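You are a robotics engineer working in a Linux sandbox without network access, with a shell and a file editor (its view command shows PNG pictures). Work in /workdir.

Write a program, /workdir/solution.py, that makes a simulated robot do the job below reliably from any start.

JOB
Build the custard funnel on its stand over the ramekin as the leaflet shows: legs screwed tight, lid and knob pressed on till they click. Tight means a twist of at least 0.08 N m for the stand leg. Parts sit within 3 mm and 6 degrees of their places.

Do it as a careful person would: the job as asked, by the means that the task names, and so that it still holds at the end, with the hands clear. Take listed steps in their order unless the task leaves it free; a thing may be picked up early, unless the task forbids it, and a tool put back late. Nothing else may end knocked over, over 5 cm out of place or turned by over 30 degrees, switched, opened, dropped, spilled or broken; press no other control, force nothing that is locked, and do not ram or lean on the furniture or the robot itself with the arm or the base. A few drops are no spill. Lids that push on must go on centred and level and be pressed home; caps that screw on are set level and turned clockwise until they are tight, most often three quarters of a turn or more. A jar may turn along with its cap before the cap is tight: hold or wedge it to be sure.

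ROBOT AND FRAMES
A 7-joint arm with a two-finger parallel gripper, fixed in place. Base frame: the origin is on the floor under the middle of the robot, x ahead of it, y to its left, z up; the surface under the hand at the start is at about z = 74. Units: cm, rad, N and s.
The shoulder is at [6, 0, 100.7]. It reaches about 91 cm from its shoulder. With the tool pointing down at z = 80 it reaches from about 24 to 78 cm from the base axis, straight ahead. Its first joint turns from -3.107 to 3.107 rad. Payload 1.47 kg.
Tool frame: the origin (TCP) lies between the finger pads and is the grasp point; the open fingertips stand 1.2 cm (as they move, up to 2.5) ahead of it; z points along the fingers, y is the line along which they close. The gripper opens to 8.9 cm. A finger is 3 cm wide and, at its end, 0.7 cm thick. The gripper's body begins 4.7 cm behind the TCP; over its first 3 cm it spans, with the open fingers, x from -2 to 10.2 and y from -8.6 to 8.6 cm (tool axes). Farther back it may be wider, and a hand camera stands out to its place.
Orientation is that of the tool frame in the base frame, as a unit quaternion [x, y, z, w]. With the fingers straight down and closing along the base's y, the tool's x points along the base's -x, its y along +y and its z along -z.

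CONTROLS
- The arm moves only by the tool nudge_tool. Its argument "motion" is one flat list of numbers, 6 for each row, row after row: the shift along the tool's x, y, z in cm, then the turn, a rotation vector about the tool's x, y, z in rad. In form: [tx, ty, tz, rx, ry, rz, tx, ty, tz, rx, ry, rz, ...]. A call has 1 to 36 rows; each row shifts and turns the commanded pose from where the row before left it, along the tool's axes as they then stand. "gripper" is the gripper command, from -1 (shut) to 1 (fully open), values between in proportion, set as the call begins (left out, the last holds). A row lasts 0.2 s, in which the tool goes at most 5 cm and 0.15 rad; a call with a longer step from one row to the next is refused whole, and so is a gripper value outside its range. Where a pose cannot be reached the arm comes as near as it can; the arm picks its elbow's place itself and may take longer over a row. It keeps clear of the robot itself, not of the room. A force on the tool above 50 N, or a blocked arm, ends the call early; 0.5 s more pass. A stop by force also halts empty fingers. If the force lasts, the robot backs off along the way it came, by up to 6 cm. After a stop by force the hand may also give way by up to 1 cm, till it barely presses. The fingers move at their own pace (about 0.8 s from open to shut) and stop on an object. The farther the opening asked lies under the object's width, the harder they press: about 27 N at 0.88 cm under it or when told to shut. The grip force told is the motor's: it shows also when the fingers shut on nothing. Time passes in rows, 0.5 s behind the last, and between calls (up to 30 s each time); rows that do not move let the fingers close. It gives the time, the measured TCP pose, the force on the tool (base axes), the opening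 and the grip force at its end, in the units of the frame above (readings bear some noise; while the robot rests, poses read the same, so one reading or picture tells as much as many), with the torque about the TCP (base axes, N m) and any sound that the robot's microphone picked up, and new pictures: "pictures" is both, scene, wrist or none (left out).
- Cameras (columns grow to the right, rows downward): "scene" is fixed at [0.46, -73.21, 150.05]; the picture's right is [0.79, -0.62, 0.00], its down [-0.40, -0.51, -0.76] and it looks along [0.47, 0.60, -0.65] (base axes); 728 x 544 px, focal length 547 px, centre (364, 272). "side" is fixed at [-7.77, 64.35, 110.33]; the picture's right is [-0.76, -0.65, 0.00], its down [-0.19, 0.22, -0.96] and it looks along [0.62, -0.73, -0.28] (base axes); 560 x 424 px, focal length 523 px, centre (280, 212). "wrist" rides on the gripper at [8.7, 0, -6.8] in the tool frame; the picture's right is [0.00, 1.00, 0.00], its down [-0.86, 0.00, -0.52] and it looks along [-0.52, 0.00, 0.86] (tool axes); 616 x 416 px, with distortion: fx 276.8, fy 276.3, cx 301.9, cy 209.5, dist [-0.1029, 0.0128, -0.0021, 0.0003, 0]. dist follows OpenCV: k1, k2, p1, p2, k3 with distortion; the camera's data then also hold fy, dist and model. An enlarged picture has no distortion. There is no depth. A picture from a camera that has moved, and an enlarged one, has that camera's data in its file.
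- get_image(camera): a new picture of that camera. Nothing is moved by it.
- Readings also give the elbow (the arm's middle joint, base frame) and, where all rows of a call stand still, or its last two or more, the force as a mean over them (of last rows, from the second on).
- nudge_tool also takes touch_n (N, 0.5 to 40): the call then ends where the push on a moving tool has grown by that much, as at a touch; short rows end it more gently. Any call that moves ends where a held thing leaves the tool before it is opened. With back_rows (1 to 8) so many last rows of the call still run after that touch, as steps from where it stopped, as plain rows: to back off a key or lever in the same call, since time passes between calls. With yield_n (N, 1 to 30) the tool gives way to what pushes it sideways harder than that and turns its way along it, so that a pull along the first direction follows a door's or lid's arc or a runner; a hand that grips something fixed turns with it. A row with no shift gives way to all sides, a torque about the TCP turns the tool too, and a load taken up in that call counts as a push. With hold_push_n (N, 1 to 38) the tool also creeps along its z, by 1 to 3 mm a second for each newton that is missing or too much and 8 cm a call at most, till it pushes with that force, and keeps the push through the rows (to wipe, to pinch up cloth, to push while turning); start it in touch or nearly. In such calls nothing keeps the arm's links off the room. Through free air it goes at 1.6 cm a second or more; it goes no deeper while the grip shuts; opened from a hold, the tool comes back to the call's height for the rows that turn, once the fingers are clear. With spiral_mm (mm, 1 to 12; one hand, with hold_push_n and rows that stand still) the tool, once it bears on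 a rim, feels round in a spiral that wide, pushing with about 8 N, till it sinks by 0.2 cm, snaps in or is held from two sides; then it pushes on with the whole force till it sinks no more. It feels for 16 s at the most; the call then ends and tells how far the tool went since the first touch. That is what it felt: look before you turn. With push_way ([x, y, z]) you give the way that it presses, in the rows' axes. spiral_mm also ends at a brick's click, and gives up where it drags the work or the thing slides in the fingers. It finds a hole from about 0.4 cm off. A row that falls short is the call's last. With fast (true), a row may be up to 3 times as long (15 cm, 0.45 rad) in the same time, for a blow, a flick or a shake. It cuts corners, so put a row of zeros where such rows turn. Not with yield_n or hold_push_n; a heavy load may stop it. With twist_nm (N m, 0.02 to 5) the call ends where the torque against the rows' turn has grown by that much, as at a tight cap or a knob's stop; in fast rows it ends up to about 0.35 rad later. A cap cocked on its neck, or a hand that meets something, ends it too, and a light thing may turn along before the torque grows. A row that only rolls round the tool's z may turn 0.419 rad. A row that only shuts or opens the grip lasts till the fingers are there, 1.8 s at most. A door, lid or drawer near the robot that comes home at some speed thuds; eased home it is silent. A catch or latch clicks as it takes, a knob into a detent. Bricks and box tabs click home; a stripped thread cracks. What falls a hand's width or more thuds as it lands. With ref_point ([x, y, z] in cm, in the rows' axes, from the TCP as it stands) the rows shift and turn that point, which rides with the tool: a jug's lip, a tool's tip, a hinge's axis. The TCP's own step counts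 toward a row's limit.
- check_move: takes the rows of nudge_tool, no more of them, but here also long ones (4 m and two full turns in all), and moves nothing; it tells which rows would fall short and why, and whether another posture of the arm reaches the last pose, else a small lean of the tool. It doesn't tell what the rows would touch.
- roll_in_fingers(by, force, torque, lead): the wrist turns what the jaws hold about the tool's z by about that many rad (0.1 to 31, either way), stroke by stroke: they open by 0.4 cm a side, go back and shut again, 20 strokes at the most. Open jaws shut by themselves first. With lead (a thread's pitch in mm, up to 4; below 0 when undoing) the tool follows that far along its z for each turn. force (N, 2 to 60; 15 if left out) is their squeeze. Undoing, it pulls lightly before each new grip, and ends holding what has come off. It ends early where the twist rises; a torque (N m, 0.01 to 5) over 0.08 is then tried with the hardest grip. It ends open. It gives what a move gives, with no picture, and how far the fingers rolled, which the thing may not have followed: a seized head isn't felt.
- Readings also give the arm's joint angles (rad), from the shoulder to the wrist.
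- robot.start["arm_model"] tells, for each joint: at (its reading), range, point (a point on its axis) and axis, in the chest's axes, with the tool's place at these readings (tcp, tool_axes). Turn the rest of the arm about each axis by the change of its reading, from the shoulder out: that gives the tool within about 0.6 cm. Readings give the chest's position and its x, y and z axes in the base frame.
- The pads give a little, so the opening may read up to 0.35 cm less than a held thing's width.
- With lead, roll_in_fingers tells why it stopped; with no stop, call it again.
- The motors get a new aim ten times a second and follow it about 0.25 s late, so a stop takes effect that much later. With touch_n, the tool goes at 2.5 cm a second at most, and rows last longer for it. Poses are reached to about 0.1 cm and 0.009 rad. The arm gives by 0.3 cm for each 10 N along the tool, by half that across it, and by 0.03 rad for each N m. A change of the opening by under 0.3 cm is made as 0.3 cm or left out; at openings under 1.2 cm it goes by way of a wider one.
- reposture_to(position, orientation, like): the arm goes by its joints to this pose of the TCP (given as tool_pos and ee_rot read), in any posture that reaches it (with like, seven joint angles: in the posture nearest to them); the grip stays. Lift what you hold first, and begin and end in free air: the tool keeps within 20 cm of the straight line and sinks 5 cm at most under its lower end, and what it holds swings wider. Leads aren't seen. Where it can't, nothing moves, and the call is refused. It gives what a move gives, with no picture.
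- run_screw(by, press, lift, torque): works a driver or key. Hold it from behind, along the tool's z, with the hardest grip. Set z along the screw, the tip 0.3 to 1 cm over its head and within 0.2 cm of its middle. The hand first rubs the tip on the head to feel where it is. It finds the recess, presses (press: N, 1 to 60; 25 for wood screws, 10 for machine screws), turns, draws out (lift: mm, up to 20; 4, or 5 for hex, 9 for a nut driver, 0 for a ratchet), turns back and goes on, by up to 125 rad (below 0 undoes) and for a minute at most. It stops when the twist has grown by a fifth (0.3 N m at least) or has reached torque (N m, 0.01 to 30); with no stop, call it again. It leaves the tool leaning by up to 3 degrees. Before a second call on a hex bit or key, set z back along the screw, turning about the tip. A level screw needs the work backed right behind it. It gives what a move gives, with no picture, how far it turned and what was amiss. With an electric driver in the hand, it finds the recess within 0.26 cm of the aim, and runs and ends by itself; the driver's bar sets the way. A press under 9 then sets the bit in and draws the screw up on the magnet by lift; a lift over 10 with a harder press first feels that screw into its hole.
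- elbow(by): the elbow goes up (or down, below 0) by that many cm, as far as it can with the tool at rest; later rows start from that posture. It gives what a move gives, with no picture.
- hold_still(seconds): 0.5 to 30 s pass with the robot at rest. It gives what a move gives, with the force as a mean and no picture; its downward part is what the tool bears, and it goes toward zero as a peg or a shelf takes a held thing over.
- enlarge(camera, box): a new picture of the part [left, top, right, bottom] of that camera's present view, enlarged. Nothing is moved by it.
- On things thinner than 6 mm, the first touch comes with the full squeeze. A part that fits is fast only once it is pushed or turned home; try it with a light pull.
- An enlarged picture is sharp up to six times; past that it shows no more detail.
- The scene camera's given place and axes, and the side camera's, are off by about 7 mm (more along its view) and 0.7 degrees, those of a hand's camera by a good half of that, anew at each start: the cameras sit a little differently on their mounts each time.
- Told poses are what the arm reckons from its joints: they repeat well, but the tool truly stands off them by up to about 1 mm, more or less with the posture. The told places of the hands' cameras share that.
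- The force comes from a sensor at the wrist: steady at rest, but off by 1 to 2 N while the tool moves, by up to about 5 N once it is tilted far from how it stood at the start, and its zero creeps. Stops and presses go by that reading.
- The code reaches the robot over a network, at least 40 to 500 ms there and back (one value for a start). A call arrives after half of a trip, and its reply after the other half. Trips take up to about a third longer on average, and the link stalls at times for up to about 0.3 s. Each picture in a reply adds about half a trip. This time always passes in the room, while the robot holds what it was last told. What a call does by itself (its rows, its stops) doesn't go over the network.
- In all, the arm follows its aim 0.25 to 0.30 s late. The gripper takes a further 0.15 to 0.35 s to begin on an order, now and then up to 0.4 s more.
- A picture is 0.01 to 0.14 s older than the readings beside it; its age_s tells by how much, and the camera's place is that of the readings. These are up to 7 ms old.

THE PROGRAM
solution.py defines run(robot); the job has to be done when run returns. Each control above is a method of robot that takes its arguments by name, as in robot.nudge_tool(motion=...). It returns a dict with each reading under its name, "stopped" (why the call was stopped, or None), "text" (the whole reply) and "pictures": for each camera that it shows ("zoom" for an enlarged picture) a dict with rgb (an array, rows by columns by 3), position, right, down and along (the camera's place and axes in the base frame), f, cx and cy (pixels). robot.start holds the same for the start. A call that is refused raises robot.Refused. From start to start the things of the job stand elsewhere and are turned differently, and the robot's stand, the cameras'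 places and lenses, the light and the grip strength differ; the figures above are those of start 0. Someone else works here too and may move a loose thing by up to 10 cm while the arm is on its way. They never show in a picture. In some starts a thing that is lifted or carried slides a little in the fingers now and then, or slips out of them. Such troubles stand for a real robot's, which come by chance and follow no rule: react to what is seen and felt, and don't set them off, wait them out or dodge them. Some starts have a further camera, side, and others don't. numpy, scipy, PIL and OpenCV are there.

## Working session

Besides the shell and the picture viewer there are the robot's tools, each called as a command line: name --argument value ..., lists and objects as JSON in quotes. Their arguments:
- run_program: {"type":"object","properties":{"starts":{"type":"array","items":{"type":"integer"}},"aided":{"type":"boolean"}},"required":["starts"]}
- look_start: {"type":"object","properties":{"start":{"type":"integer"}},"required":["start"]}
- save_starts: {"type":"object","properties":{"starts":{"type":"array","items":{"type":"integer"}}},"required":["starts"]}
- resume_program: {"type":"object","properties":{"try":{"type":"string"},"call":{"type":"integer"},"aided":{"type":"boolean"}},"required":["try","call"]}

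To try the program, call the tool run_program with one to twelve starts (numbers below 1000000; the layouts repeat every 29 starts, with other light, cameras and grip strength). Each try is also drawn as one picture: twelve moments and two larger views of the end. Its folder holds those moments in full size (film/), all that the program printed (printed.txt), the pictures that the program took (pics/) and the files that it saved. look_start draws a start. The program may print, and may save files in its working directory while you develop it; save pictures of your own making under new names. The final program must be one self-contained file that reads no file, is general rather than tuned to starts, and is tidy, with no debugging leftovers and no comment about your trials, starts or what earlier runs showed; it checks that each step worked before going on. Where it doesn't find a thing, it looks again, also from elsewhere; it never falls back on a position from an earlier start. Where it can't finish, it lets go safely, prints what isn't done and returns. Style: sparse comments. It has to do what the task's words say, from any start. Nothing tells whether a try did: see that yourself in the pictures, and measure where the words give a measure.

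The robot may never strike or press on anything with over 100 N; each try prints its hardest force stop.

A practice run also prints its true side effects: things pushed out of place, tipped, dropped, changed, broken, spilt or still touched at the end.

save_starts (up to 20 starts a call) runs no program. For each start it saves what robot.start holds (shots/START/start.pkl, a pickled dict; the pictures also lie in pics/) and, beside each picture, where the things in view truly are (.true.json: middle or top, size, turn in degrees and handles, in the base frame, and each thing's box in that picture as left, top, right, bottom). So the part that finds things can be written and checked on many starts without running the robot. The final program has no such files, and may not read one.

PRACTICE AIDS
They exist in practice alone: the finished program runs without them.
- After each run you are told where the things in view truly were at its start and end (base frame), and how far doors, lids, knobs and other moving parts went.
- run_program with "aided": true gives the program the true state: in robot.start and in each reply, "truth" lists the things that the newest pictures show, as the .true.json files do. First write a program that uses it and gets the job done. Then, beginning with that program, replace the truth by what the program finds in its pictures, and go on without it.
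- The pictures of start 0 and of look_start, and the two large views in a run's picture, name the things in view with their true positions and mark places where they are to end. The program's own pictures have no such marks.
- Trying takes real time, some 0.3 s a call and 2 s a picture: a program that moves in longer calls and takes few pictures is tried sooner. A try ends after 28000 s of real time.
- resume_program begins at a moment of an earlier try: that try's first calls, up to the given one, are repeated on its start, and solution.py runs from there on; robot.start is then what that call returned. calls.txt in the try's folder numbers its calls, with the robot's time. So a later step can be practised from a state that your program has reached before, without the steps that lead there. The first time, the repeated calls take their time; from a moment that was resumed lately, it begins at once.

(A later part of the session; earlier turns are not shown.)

```bash
cd /workdir && ls && wc -l src/*.py dev/*.py && cat src/10_geom.py src/20_solids.py src/25_parts.py
```

```text
build.py
dev
pics
runs
shots
solution.py
src
start0
summ.py
  101 src/10_geom.py
  207 src/20_solids.py
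  124 src/25_parts.py
  172 src/30_vision.py
   61 src/35_search.py
  128 src/40_arm.py
  185 src/50_bench.py
   16 dev/aid1.py
   35 dev/base0.py
   87 dev/base1.py
   44 dev/cal0.py
   26 dev/hook.py
   44 dev/load.py
   11 dev/mont.py
   49 dev/prof.py
   13 dev/r_survey.py
   15 dev/t_scan.py
   30 dev/vis0.py
 1348 total
"""Builds the custard funnel on its stand, guided by the hand camera and the wrist force."""
from collections import namedtuple
from functools import cached_property

import cv2
import numpy as np
from scipy.spatial.transform import Rotation

PI = np.pi
EX, EY, UP = np.eye(3)
FLIP = np.diag([1., -1., -1.])
SHOULDER = np.array([6., 0., 100.7])
TABLE, BOARD = 74.0, 74.9


# ---------------------------------------------------------------- geometry

def rot(v):
    return cv2.Rodrigues(np.asarray(v, float))[0]


def rotvec(R):
    return Rotation.from_matrix(R).as_rotvec()


def rz(a):
    return rot([0, 0, a])


def wrap(a, period=2 * PI):
    return (a + period / 2) % period - period / 2


def norm(v):
    return np.linalg.norm(v, axis=-1)


def unit(v):
    return v / (norm(v)[..., None] + 1e-12)


def radial(a):
    return np.stack([np.cos(a), np.sin(a), np.zeros_like(a, float)], -1)


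def bearing(v):
    return np.arctan2(v[1], v[0])


def azimuth(p):
    return bearing(p - SHOULDER)


def at_height(p, z):
    return np.array([p[0], p[1], z], float)


def swing(a, b):
    """The shortest rotation that takes direction a to direction b."""
    axis = np.cross(a, b)
    return rot(unit(axis) * np.arctan2(norm(axis), np.dot(a, b)))


def attitude(heading, lean=0.):
    """Tool axes with the camera's side toward heading and the fingers leaning that way."""
    return rz(heading) @ rot([0, -lean, 0]) @ FLIP


class Pose:
    def __init__(self, p=(0, 0, 0), R=np.eye(3)):
        self.p, self.R = np.array(p, float), R

    def __call__(self, points):
        return np.asarray(points, float) @ self.R.T + self.p

    def __matmul__(self, other):
        return Pose(self(other.p), self.R @ other.R)

    @property
    def inv(self):
        return Pose(-self.p @ self.R, self.R.T)

    @property
    def axis(self):
        return self.R[:, 2]

    @property
    def tilt(self):
        return np.arccos(np.clip(self.R[2, 2], -1, 1))

    @property
    def yaw(self):
        return bearing(self.R[:, 0])

    def shifted(self, d):
        return Pose(self.p + d, self.R)

    def turned(self, R, about):
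        return Pose(about + R @ (self.p - about), R @ self.R)


# ---------------------------------------------------------------- shapes

class Prism:
    """An upright prism on a convex polygon."""

    def __init__(self, corners, z0, z1, colour='steel'):
        self.corners = np.array([[x, y, 0.] for x, y in corners])
        self.z, self.colour = (z0, z1), colour
        self.step = np.roll(self.corners, -1, 0) - self.corners
        self.normal = unit(np.cross(self.step, UP))

    def span(self, P, way, margin=0.):
        """Where the rays P + t * way, t from 0 to 1, enter and leave."""
        normals = np.r_[self.normal, [UP, -UP]]
        limits = np.r_[(self.corners * self.normal).sum(1), self.z[1], -self.z[0]] - margin
        rate = way @ normals.T + 1e-9
        t = (limits - P @ normals.T) / rate
        return np.where(rate < 0, t, 0).max(1).clip(0), np.where(rate > 0, t, 1).min(1).clip(None, 1)

    def hides(self, P, eye):
        enter, leave = self.span(P, eye - P, 0.02)
        return enter < leave

    @staticmethod
    def line(p, d, gap):
        n = max(1, int(norm(d) / gap + 0.5))
        return p + (np.arange(n)[:, None] + 0.5) / n * d

    def edges(self, eye, gap):
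        z0, z1 = self.z
        front = ((eye - self.corners) * self.normal).sum(1) > 0
        for k, (c, d) in enumerate(zip(self.corners, self.step)):
            for p, way, seen in ((c + z0 * UP, d, front[k] or eye[2] < z0), (c + z1 * UP, d, front[k] or eye[2] > z1),
                                 (c + z0 * UP, (z1 - z0) * UP, front[k] or front[k - 1])):
                if seen:
                    P = self.line(p, way, gap)
                    yield P, np.tile(unit(way), (len(P), 1))

    def faces(self, gap):
        z0, z1 = self.z
        for c, d, n in zip(self.corners, self.step, self.normal):
            P = (self.line(c, d, gap)[:, None] + self.line(z0 * UP, (z1 - z0) * UP, gap)).reshape(-1, 3)
            yield P, np.tile(n, (len(P), 1))
        low, high = self.corners.min(0), self.corners.max(0)
        P = (self.line(low, (high - low) * EX, gap)[:, None] + self.line(0, (high - low) * EY, gap)).reshape(-1, 3)
        for z, n in ((z0, -UP), (z1, UP)):
            yield P + z * UP, np.tile(n, (len(P), 1))


def box(x0, x1, y0, y1, z0, z1, colour='steel'):
    return Prism([(x0, y0), (x1, y0), (x1, y1), (x0, y1)], z0, z1, colour)


class Lathe:
    """A solid of revolution. Profile rows are (r, z) or, for a corner that shows no edge, (r, z, 0)."""
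    CELL = 0.02

    def __init__(self, profile, colour='steel', at=(0, 0, 0)):
        self.rz = np.array([q[:2] for q in profile], float)
        self.sharp = [len(q) == 2 for q in profile]
        self.at, self.colour = np.array(at, float), colour
        self.step = np.roll(self.rz, -1, 0) - self.rz
        self.normal = unit(self.step[:, ::-1] * [1, -1])
        (_, z0), (r, z1) = self.rz.min(0), self.rz.max(0)
        self.bounds, self.low = box(-r, r, -r, r, z0, z1), np.array([-0.2, z0 - 0.2])
        cells = np.round((self.rz - self.low) / self.CELL).astype(np.int32)
        cells[self.rz[:, 0] == 0, 0] = 0
        grid = cv2.fillPoly(np.zeros(cells.max(0)[::-1] + 10, np.uint8), [cells], 1)
        self.grid = cv2.erode(grid, np.ones((5, 5))).astype(bool)

    def hides(self, P, eye):
        P, way = P - self.at, eye - P
        enter, leave = self.bounds.span(P, way)
        hit = enter < leave
        if hit.any():
            steps = int(((leave - enter) * norm(way))[hit].max() / 0.1) + 2
            Q = P[hit] + np.linspace(enter[hit], leave[hit], steps)[..., None] * way[hit]
            i = ((np.hypot(Q[..., 0], Q[..., 1]) - self.low[0]) / self.CELL + 0.5).astype(int)
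            j = ((Q[..., 2] - self.low[1]) / self.CELL + 0.5).astype(int)
            hit[hit] = self.grid[j, np.minimum(i, self.grid.shape[1] - 1)].any(0)
        return hit

    @staticmethod
    def circle(r, gap):
        return radial(np.linspace(0, 2 * PI, max(10, int(2 * PI * r / gap)), endpoint=False))

    def edges(self, eye, gap):
        eye = eye - self.at
        for k, (r, z) in enumerate(self.rz):
            (nr, nz), (dr, dz) = self.normal[k], self.step[k]
            if r > 0:
                U = self.circle(r, gap)
                before, after = [n[0] * (U @ eye - r) + n[1] * (eye[2] - z) > 0 for n in self.normal[[k - 1, k]]]
                U = U[before | after if self.sharp[k] else before != after]
                yield r * U + z * UP + self.at, U[:, [1, 0, 2]] * [-1, 1, 0]
            if nr > 0.05:
                c = (r - nz * (eye[2] - z) / nr) / (norm(eye[:2]) + 1e-9)
                n = int(np.hypot(dr, dz) / gap + 0.5)
                if abs(c) < 1 and n:
                    s = (np.arange(n)[:, None] + 0.5) / n
                    for u in radial(bearing(eye) + np.arccos(c) * np.array([-1, 1])):
                        yield (r + s * dr) * u + (z + s * dz) * UP + self.at, np.tile(unit(dr * u + dz * UP), (n, 1))

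    def faces(self, gap):
        for q, d, n in zip(self.rz, self.step, self.normal):
            count = int(norm(d) / gap + 0.7)
            for s in (np.arange(count) + 0.5) / max(count, 1):
                r, z = q + s * d
                if r > 0:
                    U = self.circle(r, gap)
                    yield r * U + z * UP + self.at, n[0] * U + n[1] * UP


def cylinder(r, z0, z1, colour='steel'):
    return Lathe([(0, z0), (r, z0), (r, z1), (0, z1)], colour)


class Coil:
    """A wire helix; it hides nothing."""
    colour = 'steel'

    def __init__(self, radius, wire, height, turns):
        self.radius, self.wire, self.height, self.turns = radius, wire, height, turns

    def hides(self, P, eye):
        return np.zeros(len(P), bool)

    def curve(self, gap):
        s = np.linspace(0, 1, int(2 * PI * self.radius * self.turns / gap))
        a, rise = 2 * PI * self.turns * s, self.height - 2 * self.wire
        P = self.radius * radial(a) + (self.wire + rise * s)[:, None] * UP
        return P, unit(2 * PI * self.turns * self.radius * radial(a + PI / 2) + rise * UP)

    def edges(self, eye, gap):
        P, T = self.curve(2 * gap)
        for side in (-1, 1):
            yield P + side * self.wire * unit(np.cross(T, eye - P)), T

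    def faces(self, gap):
        P, _ = self.curve(gap)
        yield P, unit(P * [1, 1, 0])


class Shape:
    """Solids in one frame; a part's origin lies at the bottom of its axis as it is fitted."""

    def __init__(self, *solids, gap=0.4):
        self.solids, self.gap = solids, gap

    @cached_property
    def clouds(self):
        eyes = np.array([[1e3, 1, 1e3], [-1e3, -1, -1e3]])
        return [np.concatenate([P for eye in eyes for P, _ in s.edges(eye, 1.5 * self.gap)] +
                               [P for P, _ in s.faces(2 * self.gap)]) for s in self.solids]

    @cached_property
    def cloud(self):
        return np.concatenate(self.clouds)

    @cached_property
    def middle(self):
        return UP * (self.cloud[:, 2].min() + self.cloud[:, 2].max()) / 2

    @cached_property
    def size(self):
        return np.ptp(self.cloud, axis=0).max()


class Thing:
    """A shape at a pose."""

    def __init__(self, shape, pose):
        self.shape, self.pose = shape, pose

    @property
    def cloud(self):
        return self.pose(self.shape.cloud)

    @property
    def middle(self):
        return self.pose(self.shape.middle)

    def moved(self, motion):
        return Thing(self.shape, motion @ self.pose)

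    def hides(self, P, eye):
        back = self.pose.inv
        P, eye = back(P), back(eye)
        return np.any([s.hides(P, eye) for s in self.shape.solids], 0)

    def outline(self, eye, gap):
        """Points and tangents of the edges that face that eye."""
        found = [e for s in self.shape.solids for e in s.edges(self.pose.inv(eye), gap)]
        P, T = map(np.concatenate, zip(*found))
        seen = ~self.hides(self.pose(P), eye)
        return self.pose(P[seen]), T[seen] @ self.pose.R.T

    def skin(self, eye, gap):
        """Points and colours of the faces that this eye sees."""
        found = [(P, N, np.full(len(P), COLOURS.index(s.colour))) for s in self.shape.solids for P, N in s.faces(gap)]
        P, N, colour = map(np.concatenate, zip(*found))
        front = (unit(self.pose.inv(eye) - P) * N).sum(1) > 0.25
        P, colour = self.pose(P[front]), colour[front]
        seen = ~self.hides(P, eye)
        return P[seen], colour[seen]


# ---------------------------------------------------------------- the parts

COLOURS = ['steel', 'speck', 'blue', 'orange', 'red', 'brass', 'white', 'black']
THIRDS = 2 * PI / 3 * np.arange(3)
LEG_SPOTS = 6.62 * radial(THIRDS)
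HEXAGON = (0.808 * radial(PI / 6 + PI / 3 * np.arange(6)))[:, :2]

SHAPES = {
    'foot': Shape(
        Lathe([(0, 0), (8, 0), (8, 1.1), (7.9, 1.2, 0), (4.68, 1.2), (4.68, 1.7), (4.37, 1.7), (4.25, 1.6), (4.25, 1.2),
               (0, 1.2)], 'blue'),
        *[Lathe([(0.42, 1.2), (0.95, 1.2), (0.95, 2.2), (0.57, 2.2), (0.42, 2.08)], 'brass', at) for at in LEG_SPOTS]),
    'ramekin': Shape(
        Lathe([(0, 0), (4.07, 0), (4.3, 4.2, 0), (4.4, 4.4, 0), (4.4, 4.68, 0), (4.28, 4.8), (4.13, 4.8, 0), (4.03, 4.7),
               (3.78, 0.5), (0, 0.5)], 'orange')),
    'leg': Shape(
        Lathe([(0, 0), (0.3, 0), (0.4, 0.1, 0), (0.4, 0.8, 0), (0, 0.8)]),
        Prism(HEXAGON, 0.8, 14),
        Lathe([(0, 14), (0.3, 14), (0.3, 15.15, 0), (0.16, 15.4), (0, 15.4)])),
    'ring': Shape(
        Lathe([(4.6, 0), (5.85, 0), (5.85, 0.8), (4.72, 0.8), (4.6, 0.68)], 'blue'),
        *[Lathe([(0.36, 0.1), (0.5, 0), (1.15, 0), (1.15, 0.8), (0.52, 0.8), (0.36, 0.64)], 'blue', at)
          for at in LEG_SPOTS]),
    'funnel': Shape(
        Lathe([(0.3, 0), (0.6, 0), (0.6, 0.8, 0), (4.5, 6.8), (4.5, 9.25), (5.2, 9.25), (5.2, 9.5), (4.5, 9.5), (4.5, 11.2),
               (4.3, 11.2), (4.3, 7.0), (0.3, 1)])),
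    'plunger': Shape(
        Lathe([(0, 0), (0.2, 0), (0.2, 1.2, 0), (0.9, 2.4, 0), (0.9, 2.9, 0), (0.35, 3.6), (0, 3.6)], 'red'),
        Lathe([(0, 3.6), (0.3, 3.6), (0.3, 6.55), (0.7, 6.55), (0.7, 6.9), (0.3, 6.9), (0.3, 14.7, 0), (0.18, 14.9),
               (0, 14.9)])),
    'strainer': Shape(
        Lathe([(1.2, 0), (4.12, 0), (4.12, 0.98), (3.82, 0.98), (3.82, 0.28), (1.5, 0.28), (1.5, 3.52), (1.2, 3.52)],
              'white')),
    'spring': Shape(Coil(0.54, 0.06, 3.2, 8.5)),
    'collar': Shape(
        Lathe([(0.36, 0), (0.9, 0), (0.9, 0.75, 0), (0.85, 0.8), (0.49, 0.8), (0.36, 0.68)], 'brass')),
    'lid': Shape(
        Lathe([(0.35, 0.7), (4.55, 0.7), (4.55, 0), (4.87, 0), (4.87, 0.95), (1.31, 0.95), (1.31, 2.4), (0.35, 2.4)], 'blue')),
    'bar': Shape(box(-3.8, 3.8, -0.88, 0.88, 0, 1, 'black')),
    'knob': Shape(
        Lathe([(0, 0), (0.88, 0), (0.88, 1.1), (1.33, 1.8, 0), (1.2, 2.62, 0), (0.75, 2.98, 0), (0, 3)], 'red')),
}
SPECK = Shape(cylinder(0.6, 0, 3.2, 'speck'))
LEAFLET = Shape(box(-0.05, 0.05, -21, 21, 0.6, 30.8, 'white'), gap=0.8)
TRAY = Shape(box(-16, 16, -15, 15, 0, BOARD - TABLE))
HOLDERS = {'leg': Shape(cylinder(1.25, 0, 2.9)), 'plunger': Shape(cylinder(1.4, 0, 2.2)),
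           'funnel': Shape(cylinder(3.9, -0.3, 4.4))}
STAND_TRAY = {'leg 1': (11.5, -0.5, 1), 'leg 2': (11.5, 5.5, 1), 'leg 3': (11.5, 11.5, 1), 'ring': (-3.5, 6.5, 1.9),
              'funnel': (4, -8.8, 1.2)}
VALVE_TRAY = {'plunger': (11.5, 11, 1), 'collar': (11.5, -2, 1.7), 'bar': (3, 0, 1.7)}
STEPS = ['ramekin', 'leg 1', 'leg 2', 'leg 3', 'ring', 'funnel', 'plunger', 'strainer', 'spring', 'collar', 'lid', 'bar',
         'knob']

# seat, entry: heights over the foot's underside, when home and when just clear of what it goes onto.
# slack: how far over its seat a light push may end. drop: how far over it the part may be let go.
# period: the turn after which it looks the same (0 if round). lying: its tilt when it has fallen over.
Kind = namedtuple('Kind', 'seat entry slack drop period lying')
KINDS = {'foot': Kind(0, 0, 0, 0, 2 * PI / 3, None),
         'ramekin': Kind(1.2, 2.7, 0.3, 0, 0, None),
         'leg': Kind(1.4, 3.0, 0.7, 0, PI / 3, PI / 2),
         'ring': Kind(15.4, 17.6, 0.4, 0, 2 * PI / 3, None),
         'funnel': Kind(7.0, 10.6, 0.35, 0, 0, 1.0),
         'plunger': Kind(7.2, 10.5, 0.4, 0, 0, 1.62),
         'strainer': Kind(14.2, 22.9, 0.4, 1.0, 0, None),
         'spring': Kind(14.1, 22.9, 0.4, 6.0, 0, PI / 2),
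         'collar': Kind(17.3, 22.9, 0.4, 3.6, 0, None),
         'lid': Kind(17.5, 22.4, 0.55, 0.4, 0, None),
         'bar': Kind(19.9, 22.9, 0.35, 0.4, PI, None),
         'knob': Kind(20.9, 22.9, 0.5, 0.6, 0, 1.35)}

# The pads meet the part at (radius, height) and reach up to depth past there, but not below floor.
Grip = namedtuple('Grip', 'radius height depth floor width opening')
GRIPS = {'ramekin': Grip(3.98, 4.3, 2.9, 1.0, 0.55, 3.0),
         'leg': Grip(0, 12.5, 1.5, 0, 1.4, 3.2),
         'ring': Grip(6.06, 0.4, 0.8, -1, 3.2, 5.2),
         'funnel': Grip(4.26, 10.7, 1.05, 9.63, 0.5, 2.6),
         'plunger': Grip(0, 13.6, 1.5, 0, 0.6, 3.0),
         'strainer': Grip(0, 2.7, 1.1, 1.1, 3.0, 4.8),
         'spring': Grip(0, 2.2, 0.7, -2, 1.2, 3.0),
         'collar': Grip(0, 0.4, 0.55, -2, 1.75, 3.4),
         'lid': Grip(0, 1.8, 0.7, 1.1, 2.6, 4.4),
         'bar': Grip(0, 0.5, 0.42, 0.08, 1.8, 3.6),
         'knob': Grip(0, 1.9, 0.9, -2, 2.6, 4.4)}


def kind_of(name):
    return name.split()[0]


def stance(shape, level, tilt=0., yaw=0.):
    """The pose of a shape that rests on this level with its middle over the origin."""
    R = rz(yaw) @ rot([0, tilt, 0])
    return Pose(at_height(-R @ shape.middle, level - (shape.cloud @ R[2]).min()), R)


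def stances(kind, levels, step, fallen=False):
    shape, period, lying = SHAPES[kind], KINDS[kind].period, KINDS[kind].lying

    def turns(span, lever):
        return np.linspace(0, span, int(span * lever / (1.6 * step)) + 1, endpoint=False)

    found = [stance(shape, level, 0, a) for level in levels for a in turns(period, norm(shape.cloud[:, :2]).max())]
    if fallen and lying:
        span = PI if kind == 'spring' else 2 * PI
        found += [stance(shape, level, lying, a) for level in (TABLE, BOARD) for a in turns(span, shape.size / 2)]
    return found


def fingertip(width):
    """How far the fingertips stand ahead of the TCP."""
    return np.sqrt(5.5 ** 2 - (width / 2 - 0.85) ** 2) - 2.96


def hand_boxes(width):
    """The hand as rows of (x0, x1, y0, y1, z0, z1) in the tool frame; fingers first."""
    y, z = width / 2, fingertip(width)
    finger = [(-1.5, 1.5, y, y + 0.7, z - 5.5, z), (-1.5, 1.5, y, y + 1.25, z - 5.5, z - 1.7),
              (-1.5, 1.5, y + 0.4, y + 2.6, -6, z - 4), (-1.5, 1.5, y + 0.4, y / 2 + 5.5, -9, z - 6)]
    mirrored = [(x0, x1, -y1, -y0, z0, z1) for x0, x1, y0, y1, z0, z1 in finger]
    body = [(-2, 2, -4, 4, -9, -4.7), (-4.5, 4.5, -5.5, 5.5, -26, -8), (-8, 0, -3, 3, -14, -7.5),
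            (5.5, 10.8, -3, 3, -14, -4.9)]
    return np.array(finger + mirrored + body)
```

```bash
cd /workdir && cat src/30_vision.py src/35_search.py
```

```text
# ---------------------------------------------------------------- pictures

def sample(image, uv, how=cv2.INTER_LINEAR):
    uv = uv.astype(np.float32)
    return cv2.remap(image, uv[..., 0], uv[..., 1], how)


class Shot:
    """One picture with its camera; `fix` corrects the told place of the camera."""

    def __init__(self, picture, fix=Pose(), covers=()):
        self.rgb = picture['rgb']
        u, _, vt = np.linalg.svd(np.column_stack([picture[k] for k in ('right', 'down', 'along')]))
        self.told = Pose(picture['position'], u @ vt)
        self.camera = self.told @ fix
        self.f = np.array([picture['f'], picture.get('fy', picture['f'])])
        self.centre = np.array([picture['cx'], picture['cy']]) - 0.5
        self.dist = picture.get('dist')
        self.size = np.array(self.rgb.shape[1::-1])
        self.covers, self.widened = list(covers), {}

    def project(self, P, camera=None):
        q = (camera or self.camera).inv(P)
        x = q[..., :2] / np.maximum(q[..., 2:], 0.5)
        if self.dist is not None:
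            k1, k2, p1, p2 = self.dist[:4]
            a, b = np.moveaxis(np.clip(x, -2, 2), -1, 0)
            r = a * a + b * b
            x = x * (1 + k1 * r + k2 * r * r)[..., None] + np.stack(
                [2 * p1 * a * b + p2 * (r + 2 * a * a), p1 * (r + 2 * b * b) + 2 * p2 * a * b], -1)
        return x * self.f + self.centre

    def shows(self, uv, margin=3):
        return ((uv > margin) & (uv < self.size - 1 - margin)).all(-1)

    def scale(self, p):
        """Pixels per cm at that point."""
        return self.f[0] / norm(p - self.camera.p)

    def across(self, P, T):
        t = unit(self.project(P + 0.02 * T) - self.project(P - 0.02 * T))
        return t[..., ::-1] * [1, -1]

    def clear(self, P, covers=()):
        """Which points are in the picture and behind nothing."""
        seen = self.shows(self.project(P))
        for thing in (*self.covers, *covers):
            if seen.any():
                seen[seen] = ~thing.hides(P[seen], self.camera.p)
        return seen

    def outline(self, things, covers=()):
        """Visible edge points of these things, their tangents, and which share of all they are."""
        found = []
        for thing in things:
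            scale = self.scale(thing.middle)
            P, T = thing.outline(self.camera.p, max(min(thing.shape.size, 300 / scale) / 60, 2.5 / scale))
            found.append((P, T, self.clear(P, [t for t in (*things, *covers) if t is not thing])))
        P, T, seen = map(np.concatenate, zip(*found))
        return P[seen], T[seen], seen.mean()

    def free_of(self, things):
        """A mask of the pixels that show none of these things."""
        free = np.ones(self.rgb.shape[:2], np.uint8)
        for thing in (*self.covers, *things):
            for P in thing.shape.clouds:
                hull = cv2.convexHull(np.clip(self.project(thing.pose(P)), -2000, 2000).astype(np.int32))
                cv2.polylines(cv2.fillConvexPoly(free, hull, 0), [hull], True, 0, 3)
        return cv2.rectangle(free, (0, 0), tuple(int(v) - 1 for v in self.size), 0, 3)

    @cached_property
    def edges(self):
        """Thin edges as vectors of length 0 to 1 at twice the angle of their normal."""
        image = cv2.GaussianBlur(np.log(self.rgb + np.float32(15)), (0, 0), 1.0)
        grey = image.mean(2, keepdims=True)
        image = grey + 1.5 * (image - grey)
        gx, gy = (cv2.Sobel(image, -1, dx, 1 - dx, scale=1 / 8) for dx in (1, 0))
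        double = np.dstack([(gx * gx - gy * gy).sum(2), 2 * (gx * gy).sum(2)])
        power, angle = norm(double), np.arctan2(double[..., 1], double[..., 0]) / 2
        uv, n = np.dstack(np.indices(power.shape)[::-1]), np.dstack([np.cos(angle), np.sin(angle)])
        crest = (power >= sample(power, uv + n)) & (power >= sample(power, uv - n))
        faint = max(4e-4, 12 * np.quantile(power, 0.3)) + 0.1 * cv2.dilate(power, np.ones((7, 7)))
        return double * (crest * power / (power ** 2 + faint ** 2))[..., None]

    @cached_property
    def colours(self):
        r, g, b = np.moveaxis(cv2.GaussianBlur(self.rgb + np.float32(4), (0, 0), 0.7), -1, 0)
        total = r + g + b

        def over(x, level, width):
            return np.clip((x - level) / width + 0.5, 0, 1)

        warm, yellow, cool = np.log(r / g), np.log(g / b), np.log(b / r)
        around = cv2.medianBlur(np.uint8(np.clip(100 * cool + 128, 0, 255)), min(int(self.f[0] / 10), 254) | 1)
        maps = dict(steel=np.zeros_like(r),
                    speck=over(cool - (around - 128.) / 100, 0.2, 0.3) * over(-cool, -0.3, 0.2),
                    blue=over(cool, 0.3, 0.3),
                    orange=over(warm, 0.62, 0.2) * over(yellow, 0.35, 0.2),
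                    red=over(warm, 0.72, 0.2) * over(-yellow, -0.3, 0.2),
                    brass=over(yellow, 0.62, 0.2) * over(-warm, -0.55, 0.2),
                    white=over(-np.abs(cool - 0.05), -0.3, 0.15) * over(total / np.median(total), 0.7, 0.3),
                    black=over(-total / np.median(total), -0.45, 0.3))
        return np.array([maps[c] for c in COLOURS], np.float32)

    def edge_along(self, uv, n, offsets):
        """How strong an edge with normal n lies at these offsets across each point."""
        e = sample(self.edges, uv[:, None] + offsets[:, None] * n[:, None])
        aligned = e[..., 0] * (n[:, :1] ** 2 - n[:, 1:] ** 2) + e[..., 1] * 2 * n[:, :1] * n[:, 1:]
        return np.maximum(0, 4 * aligned - 3 * norm(e))

    def edges_near(self, radius):
        """For each of eight directions, how much more of an edge lies within that radius than for the others."""
        if radius not in self.widened:
            a = np.arange(8) * PI / 4
            maps = np.maximum(0, 3 * self.edges @ np.array([np.cos(a), np.sin(a)], np.float32)
                              - 2 * norm(self.edges)[..., None])
            disc = cv2.getStructuringElement(cv2.MORPH_ELLIPSE, (2 * radius + 1,) * 2)
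            maps = np.array([cv2.blur(cv2.dilate(m, disc), (radius | 1,) * 2) for m in np.moveaxis(maps, -1, 0).copy()])
            self.widened[radius] = (maps - 0.7 * maps.mean(0)).astype(np.float16)
        return self.widened[radius]

    def pixels(self, P):
        return np.moveaxis(np.clip(self.project(P) + 0.5, 0, self.size - 1).astype(int), -1, 0)[::-1]


def rate(things, shots, covers=()):
    """Which share of the visible outline lies on edges, in the worst of the shots."""
    shares = []
    for shot in shots:
        P, T, _ = shot.outline(things, covers)
        if len(P) >= 15:
            width = max(1.5, 0.05 * shot.scale(P.mean(0)))
            found = shot.edge_along(shot.project(P), shot.across(P, T), np.linspace(-width, width, 9)).max(1)
            shares.append(found.sum() / (len(P) + 10))
    return min(shares, default=0)


def fit(things, shots, spread, reach, frame=None, covers=(), mount=None):
    """The motion that draws the things' outline onto the edges of the shots.

    spread: how far they may be off, as shifts and turns in `frame` (else about the first one's middle).
    reach: how far off the edges may lie at first. mount: the like of spread for the camera's own place."""
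    frame = frame or Pose(things[0].middle)
    spread = np.r_[spread, mount or []]
    x, free = np.zeros(len(spread)), np.flatnonzero(spread)

    def state(x):
        return frame @ Pose(x[:3], rot(x[3:6])) @ frame.inv, Pose(x[6:9], rot(x[9:])) if mount else Pose()

    for k, sigma in enumerate(np.geomspace(reach, min(reach, 0.03), 12)):
        motion, fix = state(x)
        if k % 4 == 0:
            outlines = [shot.outline([t.moved(motion) for t in things], covers) for shot in shots]
            outlines = [(motion.inv(P), T @ motion.R, share) for P, T, share in outlines]
        nudged = [state(x + 1e-4 * np.eye(len(x))[i]) for i in free]
        H, g = np.diag(spread[free] ** -2.), -x[free] / spread[free] ** 2
        for shot, (P, T, share) in zip(shots, outlines):
            if len(P) < 8:
                continue
            scale = shot.scale(P.mean(0))
            width = max(1.0, sigma * scale)
            uv, n = shot.project(motion(P), shot.camera @ fix), shot.across(motion(P), T @ motion.R.T)
            offsets = 0.7 * np.arange(-int(4 * width), int(4 * width) + 1)
            w = shot.edge_along(uv, n, offsets) * np.exp(-0.5 * (offsets / width) ** 2)
            miss = w @ offsets / (w.sum(1) + 1e-6)
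            trust = w.sum(1) / (w.sum(1) + 0.5) * 30 * share ** 0.5 / len(P) / ((0.02 * scale) ** 2 + (0.4 * width) ** 2)
            J = np.array([((shot.project(m(P), shot.camera @ f) - uv) * n).sum(1) / 1e-4 for m, f in nudged])
            H, g = H + J * trust @ J.T, g + J * trust @ miss
        x[free] += np.linalg.solve(H, g)
    return state(x) if mount else state(x)[0]


def thinned(count, *arrays):
    pick = np.linspace(0, len(arrays[0]) - 1, min(count, len(arrays[0]))).astype(int)
    return [a[pick] for a in arrays]


def grid(radius, step):
    line = step * np.arange(-int(radius / step), int(radius / step) + 1)
    return np.array([(x, y, 0) for x in line for y in line])


def match(thing, views, shifts, step):
    """How well the thing agrees with the views at each of these shifts, to within about a step."""
    total, weight = 0, 0.4
    for shot, free in views:
        gap = thing.shape.size / 12
        P, T = thinned(70, *thing.outline(shot.camera.p, gap / 2.5))
        n = shot.across(P, T)
        layer = np.round(np.arctan2(n[:, 1], n[:, 0]) / PI * 8).astype(int) % 8
        radius = int(np.clip(0.6 * step * shot.scale(thing.middle) + 0.5, 1, 25))
        v, u = shot.pixels(P + shifts[:, None])
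        total = total + (shot.edges_near(radius)[layer, v, u] * free[v, u]).mean(1, dtype=float)
        weight = weight + free[v, u].mean(1)
        P, colour = thing.skin(shot.camera.p, gap)
        if colour.any():
            P, colour = thinned(30, P[colour > 0], colour[colour > 0])
            v, u = shot.pixels(P + shifts[:, None])
            total = total + 0.5 * (shot.colours[colour, v, u] * free[v, u]).mean(1)
    return total / weight


def has_colour(thing, views, radius):
    colour = COLOURS.index(thing.shape.solids[0].colour)
    P = thing.pose.p + grid(radius, 0.5) + min(thing.shape.middle[2], 3) * UP
    found = [(shot.colours[colour] * free)[tuple(shot.pixels(P))] for shot, free in views]
    return not colour or np.sort(np.sum(found, 0))[-3] > 0.3 * min(2, len(views))


def scan(shape, poses, shots, centre, radius, step, known=(), allowed=None):
    """Likely places of the shape round a centre, as (score, thing), the best first."""
    half, apart = min(radius, max(4, 4 * step)), np.clip(shape.size / 3, 1.5, 3)
    shifts, found = grid(half + step / 2, step), []
    views = [(shot, shot.free_of(known)) for shot in shots]
    for tile in at_height(centre, 0) + grid(radius + 0.99 * half, 2 * half):
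        near = shifts if allowed is None else shifts[allowed(tile + shifts)]
        things = [Thing(shape, pose.shifted(tile)) for pose in poses]
        facing = [v for v in views if v[0].shows(v[0].project(things[0].middle), -half * v[0].scale(things[0].middle))]
        if norm((tile - centre)[:2]) > radius + half / 2 or not len(near) or not facing:
            continue
        if radius <= half or has_colour(things[0], facing, half):
            scores = np.array([match(thing, facing, near, step) for thing in things])
            for _ in range(3):
                i, j = np.unravel_index(scores.argmax(), scores.shape)
                found.append((scores[i, j], things[i].moved(Pose(near[j]))))
                scores[:, norm(near - near[j]) < apart] = -1
    best = []
    for score, thing in sorted(found, key=lambda f: -f[0]):
        if score > 0 and all(norm(thing.middle - t.middle) > apart for _, t in best):
            best.append((score, thing))
    return best
```

```bash
cd /workdir && cat src/40_arm.py src/50_bench.py
```

```text
# ---------------------------------------------------------------- the arm

class Trouble(Exception):
    """A step went otherwise than planned."""


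def polar(pose):
    """A tool pose as radius, azimuth, height, heading from the azimuth, and swing off the vertical."""
    tip = swing(-UP, pose.axis)
    a, heading = azimuth(pose.p), bearing((tip.T @ pose.R)[:, 0])
    return np.r_[norm((pose.p - SHOULDER)[:2]), a, pose.p[2], wrap(heading - a), rotvec(tip) @ rz(a)]


def from_polar(q):
    return Pose(at_height(SHOULDER + q[0] * radial(q[1]), q[2]), rz(q[1]) @ rot(q[4:]) @ attitude(q[3]))


def lean_of(pose):
    return PI - pose.tilt


def wrist_of(pose):
    flange = pose.p - 24.7 * pose.axis
    inward = SHOULDER + 15 * UP - flange
    return flange + 7.6 * unit(inward - inward @ pose.axis * pose.axis) - SHOULDER


def reachable(pose, heading=2.5):
    wrist = wrist_of(pose)
    return norm(wrist) < 63.3 and norm(wrist[:2]) > 12.5 + 8 * norm(pose.axis[:2]) and abs(polar(pose)[3]) < heading


def within_reach(pose):
    while norm(wrist_of(pose)) > 63.5:
        pose = pose.shifted(-0.3 * radial(azimuth(pose.p)))
    return pose


def steps_along(curve, stride=4.0):
    """Poses along curve(0..1) that lie at most a row apart, with a soft start and end."""
    poses = [curve(s) for s in np.linspace(0, 1, 17)]
    rows = max(max(norm(b.p - a.p) / stride, norm(rotvec(a.R.T @ b.R)) / 0.13) for a, b in zip(poses, poses[1:]))
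    n = int(16 * rows) + 1
    marks = np.arange(1, n + 1) if n < 3 else np.r_[0.4, np.arange(1, n), n - 0.4, n]
    return [curve(s) for s in marks / n]


def straight(a, b, stride=4.0):
    w = rotvec(a.R.T @ b.R)
    return steps_along(lambda s: Pose(a.p + s * (b.p - a.p), a.R @ rot(s * w)), stride)


def gap_to(boxes, tool, cloud):
    """The least distance between the boxes of the hand and these points."""
    q = tool.inv(cloud[norm(cloud - tool.p) < 30])[:, None]
    return np.maximum(boxes[:, 0::2] - q, q - boxes[:, 1::2]).max(2).min(initial=9)


class Arm:
    def __init__(self, robot):
        self.robot, self.fix = robot, Pose()
        self.read(robot.start)
        self.lens = Shot(robot.get_image(camera='wrist')['pictures']['wrist'])
        self.mount = self.tool.inv @ self.lens.told

    def read(self, reply):
        self.tool = Pose(reply['tool_pos'], Rotation.from_quat(reply['ee_rot']).as_matrix())
        self.width, self.roll = reply['width'], reply['joint angles'][6]
        self.force, self.torque = np.array(reply['wrist_force']), np.array(reply['ft_torque'])
        self.stopped, self.text = reply.get('stopped'), reply.get('text', '')

    def rows(self, rows, **options):
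        """True if nothing stopped them."""
        self.read(self.robot.nudge_tool(motion=np.ravel(rows).astype(float).tolist(), **options))
        return not self.stopped

    def follow(self, poses, width=None, **options):
        if width is not None:
            options['gripper'] = float(np.clip(width / 4.45 - 1, -1, 1))
        while poses:
            path = [self.tool]
            while poses and len(path) <= 36:
                a, b = path[-1], poses[0]
                if norm(b.p - a.p) > 4.9 or norm(rotvec(a.R.T @ b.R)) > 0.148:
                    poses = straight(a, b) + poses[1:]
                path, poses = path + poses[:1], poses[1:]
            if not self.rows([np.r_[a.inv(b.p), rotvec(a.R.T @ b.R)] for a, b in zip(path, path[1:])], **options):
                return False
        return True

    def line(self, pose, stride=4.0, **options):
        return self.follow(straight(self.tool, pose, stride), **options)

    def rise(self, by, **options):
        return self.line(within_reach(self.tool.shifted(by * UP)), **options)

    def grip(self, width):
        self.follow([self.tool], width)

    def rest(self):
        self.rows(np.zeros((3, 6)))

    def swing_between(self, start, goal):
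        """The way round the shoulder, which keeps the wrist off its stops."""
        a, b = polar(start), polar(goal)
        a[3] = wrap(a[3] + self.roll) - self.roll
        return steps_along(lambda s: from_polar(a + s * (b - a)))

    def fingers(self):
        boxes = hand_boxes(self.width)[:9] + 0.05 * np.array([-1, 1] * 3)
        return Thing(Shape(*[box(*b) for b in boxes], gap=0.8), self.tool)

    def shoot(self, things=(), margin=0.5):
        """A picture of the hand camera, enlarged on these things if there are any."""
        size, frame = self.lens.size, None
        if things:
            P = np.concatenate([t.cloud + d for t in things for d in margin * np.r_[np.eye(3), -np.eye(3)]])
            uv = np.clip(self.lens.project(P, self.tool @ self.mount @ self.fix), 0, size)
            half = size * np.clip((np.ptp(uv, axis=0) / size).max() / 2, 1 / 12, 0.5)
            centre = np.clip((uv.min(0) + uv.max(0)) / 2, half, size - half)
            frame = np.r_[centre - half, centre + half].round().astype(int).tolist()
        if frame and frame[2] - frame[0] < 0.85 * size[0]:
            picture = self.robot.enlarge(camera='wrist', box=frame)['pictures']['zoom']
        else:
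            picture = self.robot.get_image(camera='wrist')['pictures']['wrist']
        return Shot(picture, self.fix, [self.fingers()])


# ---------------------------------------------------------------- what is where, and the ways between

PLANAR = np.array([1, 1, 0, 0, 0, 0.15])


class Bench:
    def __init__(self, robot):
        self.robot, self.arm = robot, Arm(robot)
        self.leaflet, self.trays, self.holders = None, [], {}
        self.loose, self.stand = {}, {}
        self.held = None

    @property
    def foot(self):
        return self.stand['foot']

    def parts(self, but=None):
        return [t for name, t in {**self.loose, **self.stand}.items() if name != but]

    def obstacles(self, but=None):
        return [t for t in (*self.parts(but), *self.holders.values(), *self.trays, self.leaflet) if t]

    def covers(self, thing):
        """What may hide this thing."""
        near = [t for t in (*self.parts(), *self.holders.values()) if t is not thing
                and norm((t.middle - thing.middle)[:2]) < 14]
        return near + ([self.held.moved(self.arm.tool)] if self.held else [])

    def boxes(self, width=None):
        boxes = hand_boxes(self.arm.width if width is None else width)
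        if self.held:
            boxes = np.r_[boxes, [np.c_[self.held.cloud.min(0), self.held.cloud.max(0)].ravel()]]
        return boxes

    def hang(self, tool):
        """How far the hand and what it holds reach below the TCP."""
        boxes = self.boxes()
        corners = np.minimum(boxes[:, 0::2] * tool.R[2], boxes[:, 1::2] * tool.R[2])
        return -corners.sum(1).min()

    def is_clear(self, poses, margin, things=None):
        cloud = np.concatenate([np.zeros((0, 3))] + [t.cloud for t in (self.obstacles() if things is None else things)])
        boxes = self.boxes()
        return all(gap_to(boxes, pose, cloud) > margin for pose in poses)

    def travel(self, goal, width=None):
        """Goes to a pose: straight if that is near and free, else over everything."""
        arm, here = self.arm, self.arm.tool
        path = straight(here, goal)
        near = norm((goal.p - here.p)[:2]) < 20 and abs(polar(goal)[3] - polar(here)[3]) < 1.2
        if not (near and self.is_clear(path[:-1], 1.2)):
            top = max([t.cloud[:, 2].max() for t in self.parts()] + [90.5 if len(self.stand) < 7 else 0])
            for extra in (2, 6, 10, 14):
                a, b = (Pose(at_height(q.p, max(q.p[2], top + extra + self.hang(q))), q.R) for q in (here, goal))
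                over = [within_reach(q) for q in arm.swing_between(a, b)]
                if self.is_clear(over, 1.8):
                    break
            path = (straight(here, a) if a.p[2] > here.p[2] else []) + over + (straight(b, goal) if b.p[2] > goal.p[2] else [])
        if not arm.follow([within_reach(q) for q in path], width):
            raise Trouble(f'the way was cut short: {arm.stopped}')

    def viewpoints(self, thing, R, margin=2., sides=(-1, 1)):
        """Poses with these tool axes that show a thing from the left and from the right."""
        if abs(polar(self.arm.tool)[1] - azimuth(thing.middle)) < 1:
            sides = sorted(sides, key=lambda s: s * R[:, 1] @ (self.arm.tool.p - thing.middle))
        for side in sides:
            for distance in np.arange(max(15, 1.1 * thing.shape.size + 2.5 * margin + 5), 60, 1.5):
                pose = within_reach(Pose(thing.middle - R @ (self.arm.mount.p + distance * unit(
                    np.array([-0.3, 0.38 * side, 1]))), R))
                if pose.p[2] - self.hang(pose) > 80.5 and self.is_clear([pose], 2.5):
                    break
            yield pose

    def look_at(self, things, R, margin=2., width=None):
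        shots = []
        for pose in self.viewpoints(things[0], R, margin):
            self.travel(pose, width)
            shots.append(self.arm.shoot(things, margin))
        return shots

    def sweep(self, middle, offsets=(-0.62, -0.2, 0.2, 0.62), radius=47):
        """Wide pictures from high over the table."""
        shots = []
        for a in sorted(middle + np.array(offsets), reverse=bool(azimuth(self.arm.tool.p) > middle)):
            self.travel(Pose(at_height(SHOULDER + radius * radial(a), 109), attitude(a, 0.45)))
            shots.append(self.arm.shoot())
        return shots

    def on_table(self, P):
        distance = norm((P - SHOULDER)[:, :2])
        if self.leaflet is None:
            return distance > 22
        q = self.leaflet.pose.inv(P + TABLE * UP)
        return (distance > 19) & (distance < 90) & ((q[:, 0] < 0) | (abs(q[:, 1]) > 21))

    def levels(self, name):
        spot = {**STAND_TRAY, **VALVE_TRAY}.get(name)
        return [TABLE] if name == 'foot' else [BOARD, TABLE] + ([TABLE + spot[2]] if spot else [])

    def candidates(self, name, shots, centre, radius, fallen=False):
        """Rough places of a part in wide pictures."""
        kind = kind_of(name)
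        shape = SPECK if kind == 'spring' else SHAPES[kind]
        step = 0.3 if kind in ('leg', 'plunger') else np.clip(shape.size / 16, 0.3, 1)
        poses = stances(kind, self.levels(name), 1.5 * step, fallen)
        found = scan(shape, poses, shots, centre, radius, step, self.parts(name), self.on_table)
        return [(score, Thing(SHAPES[kind], thing.pose)) for score, thing in found]

    # ---- the first look round

    def spot_foot(self):
        arm = self.arm
        arm.line(within_reach(Pose(at_height(arm.tool.p, 109), arm.tool.R)))
        for look in (lambda: [Shot(self.robot.get_image(camera='scene')['pictures']['scene'])],
                     lambda: self.sweep(azimuth(arm.tool.p), (-0.3, 0.3)),
                     lambda: self.sweep(azimuth(arm.tool.p) / 2, (-0.5, 0, 0.5), 42)):
            for score, foot in self.candidates('foot', look(), SHOULDER, 70)[:1]:
                if score > 0.48:
                    return foot
        raise Trouble('the foot is not to be seen')

    def calibrate(self):
        """Finds how the hand camera truly sits, from views all round the foot."""
        arm, shots = self.arm, []
        for heading, z, x, y in ((0, 102, -4, 9), (0, 94, 0, -8), (2.1, 94, -5, 0), (2.1, 102, 3, -9),
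                                 (-2.1, 102, -5, -6), (-2.1, 94, 2, 7)):
            R = attitude(azimuth(self.foot.middle) + heading)
            pose = within_reach(Pose(at_height(self.foot.middle, z) + R @ [x, y, 0], R))
            while not self.is_clear([pose], 2.5):
                pose = within_reach(pose.shifted(2 * UP))
            self.travel(pose)
            shots.append(arm.shoot([self.foot], 1.2))
        for reach in (0.9, 0.15):
            motion, fix = fit([self.foot], shots, 2 * PLANAR, reach, mount=[0.5] * 3 + [0.01] * 3)
            self.stand['foot'], arm.fix = self.foot.moved(motion), arm.fix @ fix
            for shot in shots:
                shot.camera = shot.told @ arm.fix
        return rate([self.foot], shots) > 0.35

    def find_leaflet(self, shots):
        a = azimuth(self.foot.middle)
        poses = [Pose(TABLE * UP, rz(a + d) @ rot([0, 0.533, 0])) for d in np.arange(-0.9, 0.91, 0.1)]
        for score, leaflet in scan(LEAFLET, poses, shots, self.foot.middle + 20 * radial(a), 20, 1.5)[:1]:
            if score > 0.5:
                self.leaflet = leaflet.moved(fit([leaflet], shots, 2 * PLANAR, 1.5))

    def find_trays(self, shots):
        """The two boards, and from them the parts that stand in holders."""
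        ahead = self.leaflet.pose.yaw if self.leaflet else azimuth(self.foot.middle)
        poses = [Pose(TABLE * UP, rz(ahead + d)) for d in np.arange(-0.42, 0.43, 0.07)]
        for side in (-1, 1):
            centre = self.foot.middle + 28 * side * radial(ahead + PI / 2)
            for score, tray in scan(TRAY, poses, shots, centre, 14, 1.0, [self.foot])[:1]:
                if score > 0.2:
                    self.trays.append(tray.moved(fit([tray], shots, PLANAR, 0.8)))
        for score, ring in self.candidates('ring', shots, self.foot.middle, 42)[:1]:
            for tray in self.trays:
                spots = STAND_TRAY if norm(tray.middle - ring.middle) < 22 else VALVE_TRAY
                for name, spot in spots.items():
                    kind = kind_of(name)
                    pose = tray.pose @ Pose(spot, rz(0 if kind == 'ring' else PI / 2))
                    self.loose[name] = Thing(SHAPES[kind], pose)
                    if kind in HOLDERS:
                        self.holders[name] = Thing(HOLDERS[kind], pose)

    def survey(self):
        for attempt in range(3):
            self.stand['foot'] = self.spot_foot()
            shots = self.sweep(azimuth(self.foot.middle))
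            for score, foot in self.candidates('foot', shots, self.foot.middle, 12)[:1]:
                self.stand['foot'] = foot.moved(fit([foot], shots, PLANAR, 0.7))
            self.find_leaflet(shots)
            if self.calibrate():
                break
            self.arm.fix = Pose()
        else:
            raise Trouble('the hand camera could not be set by the foot')
        for shot in shots:
            shot.camera = shot.told @ self.arm.fix
        self.find_trays(shots)
        for name in ('lid', 'ramekin', 'strainer', 'knob', 'spring'):
            for score, thing in self.candidates(name, shots, self.foot.middle, 55, fallen=True)[:1]:
                self.loose[name] = thing
```

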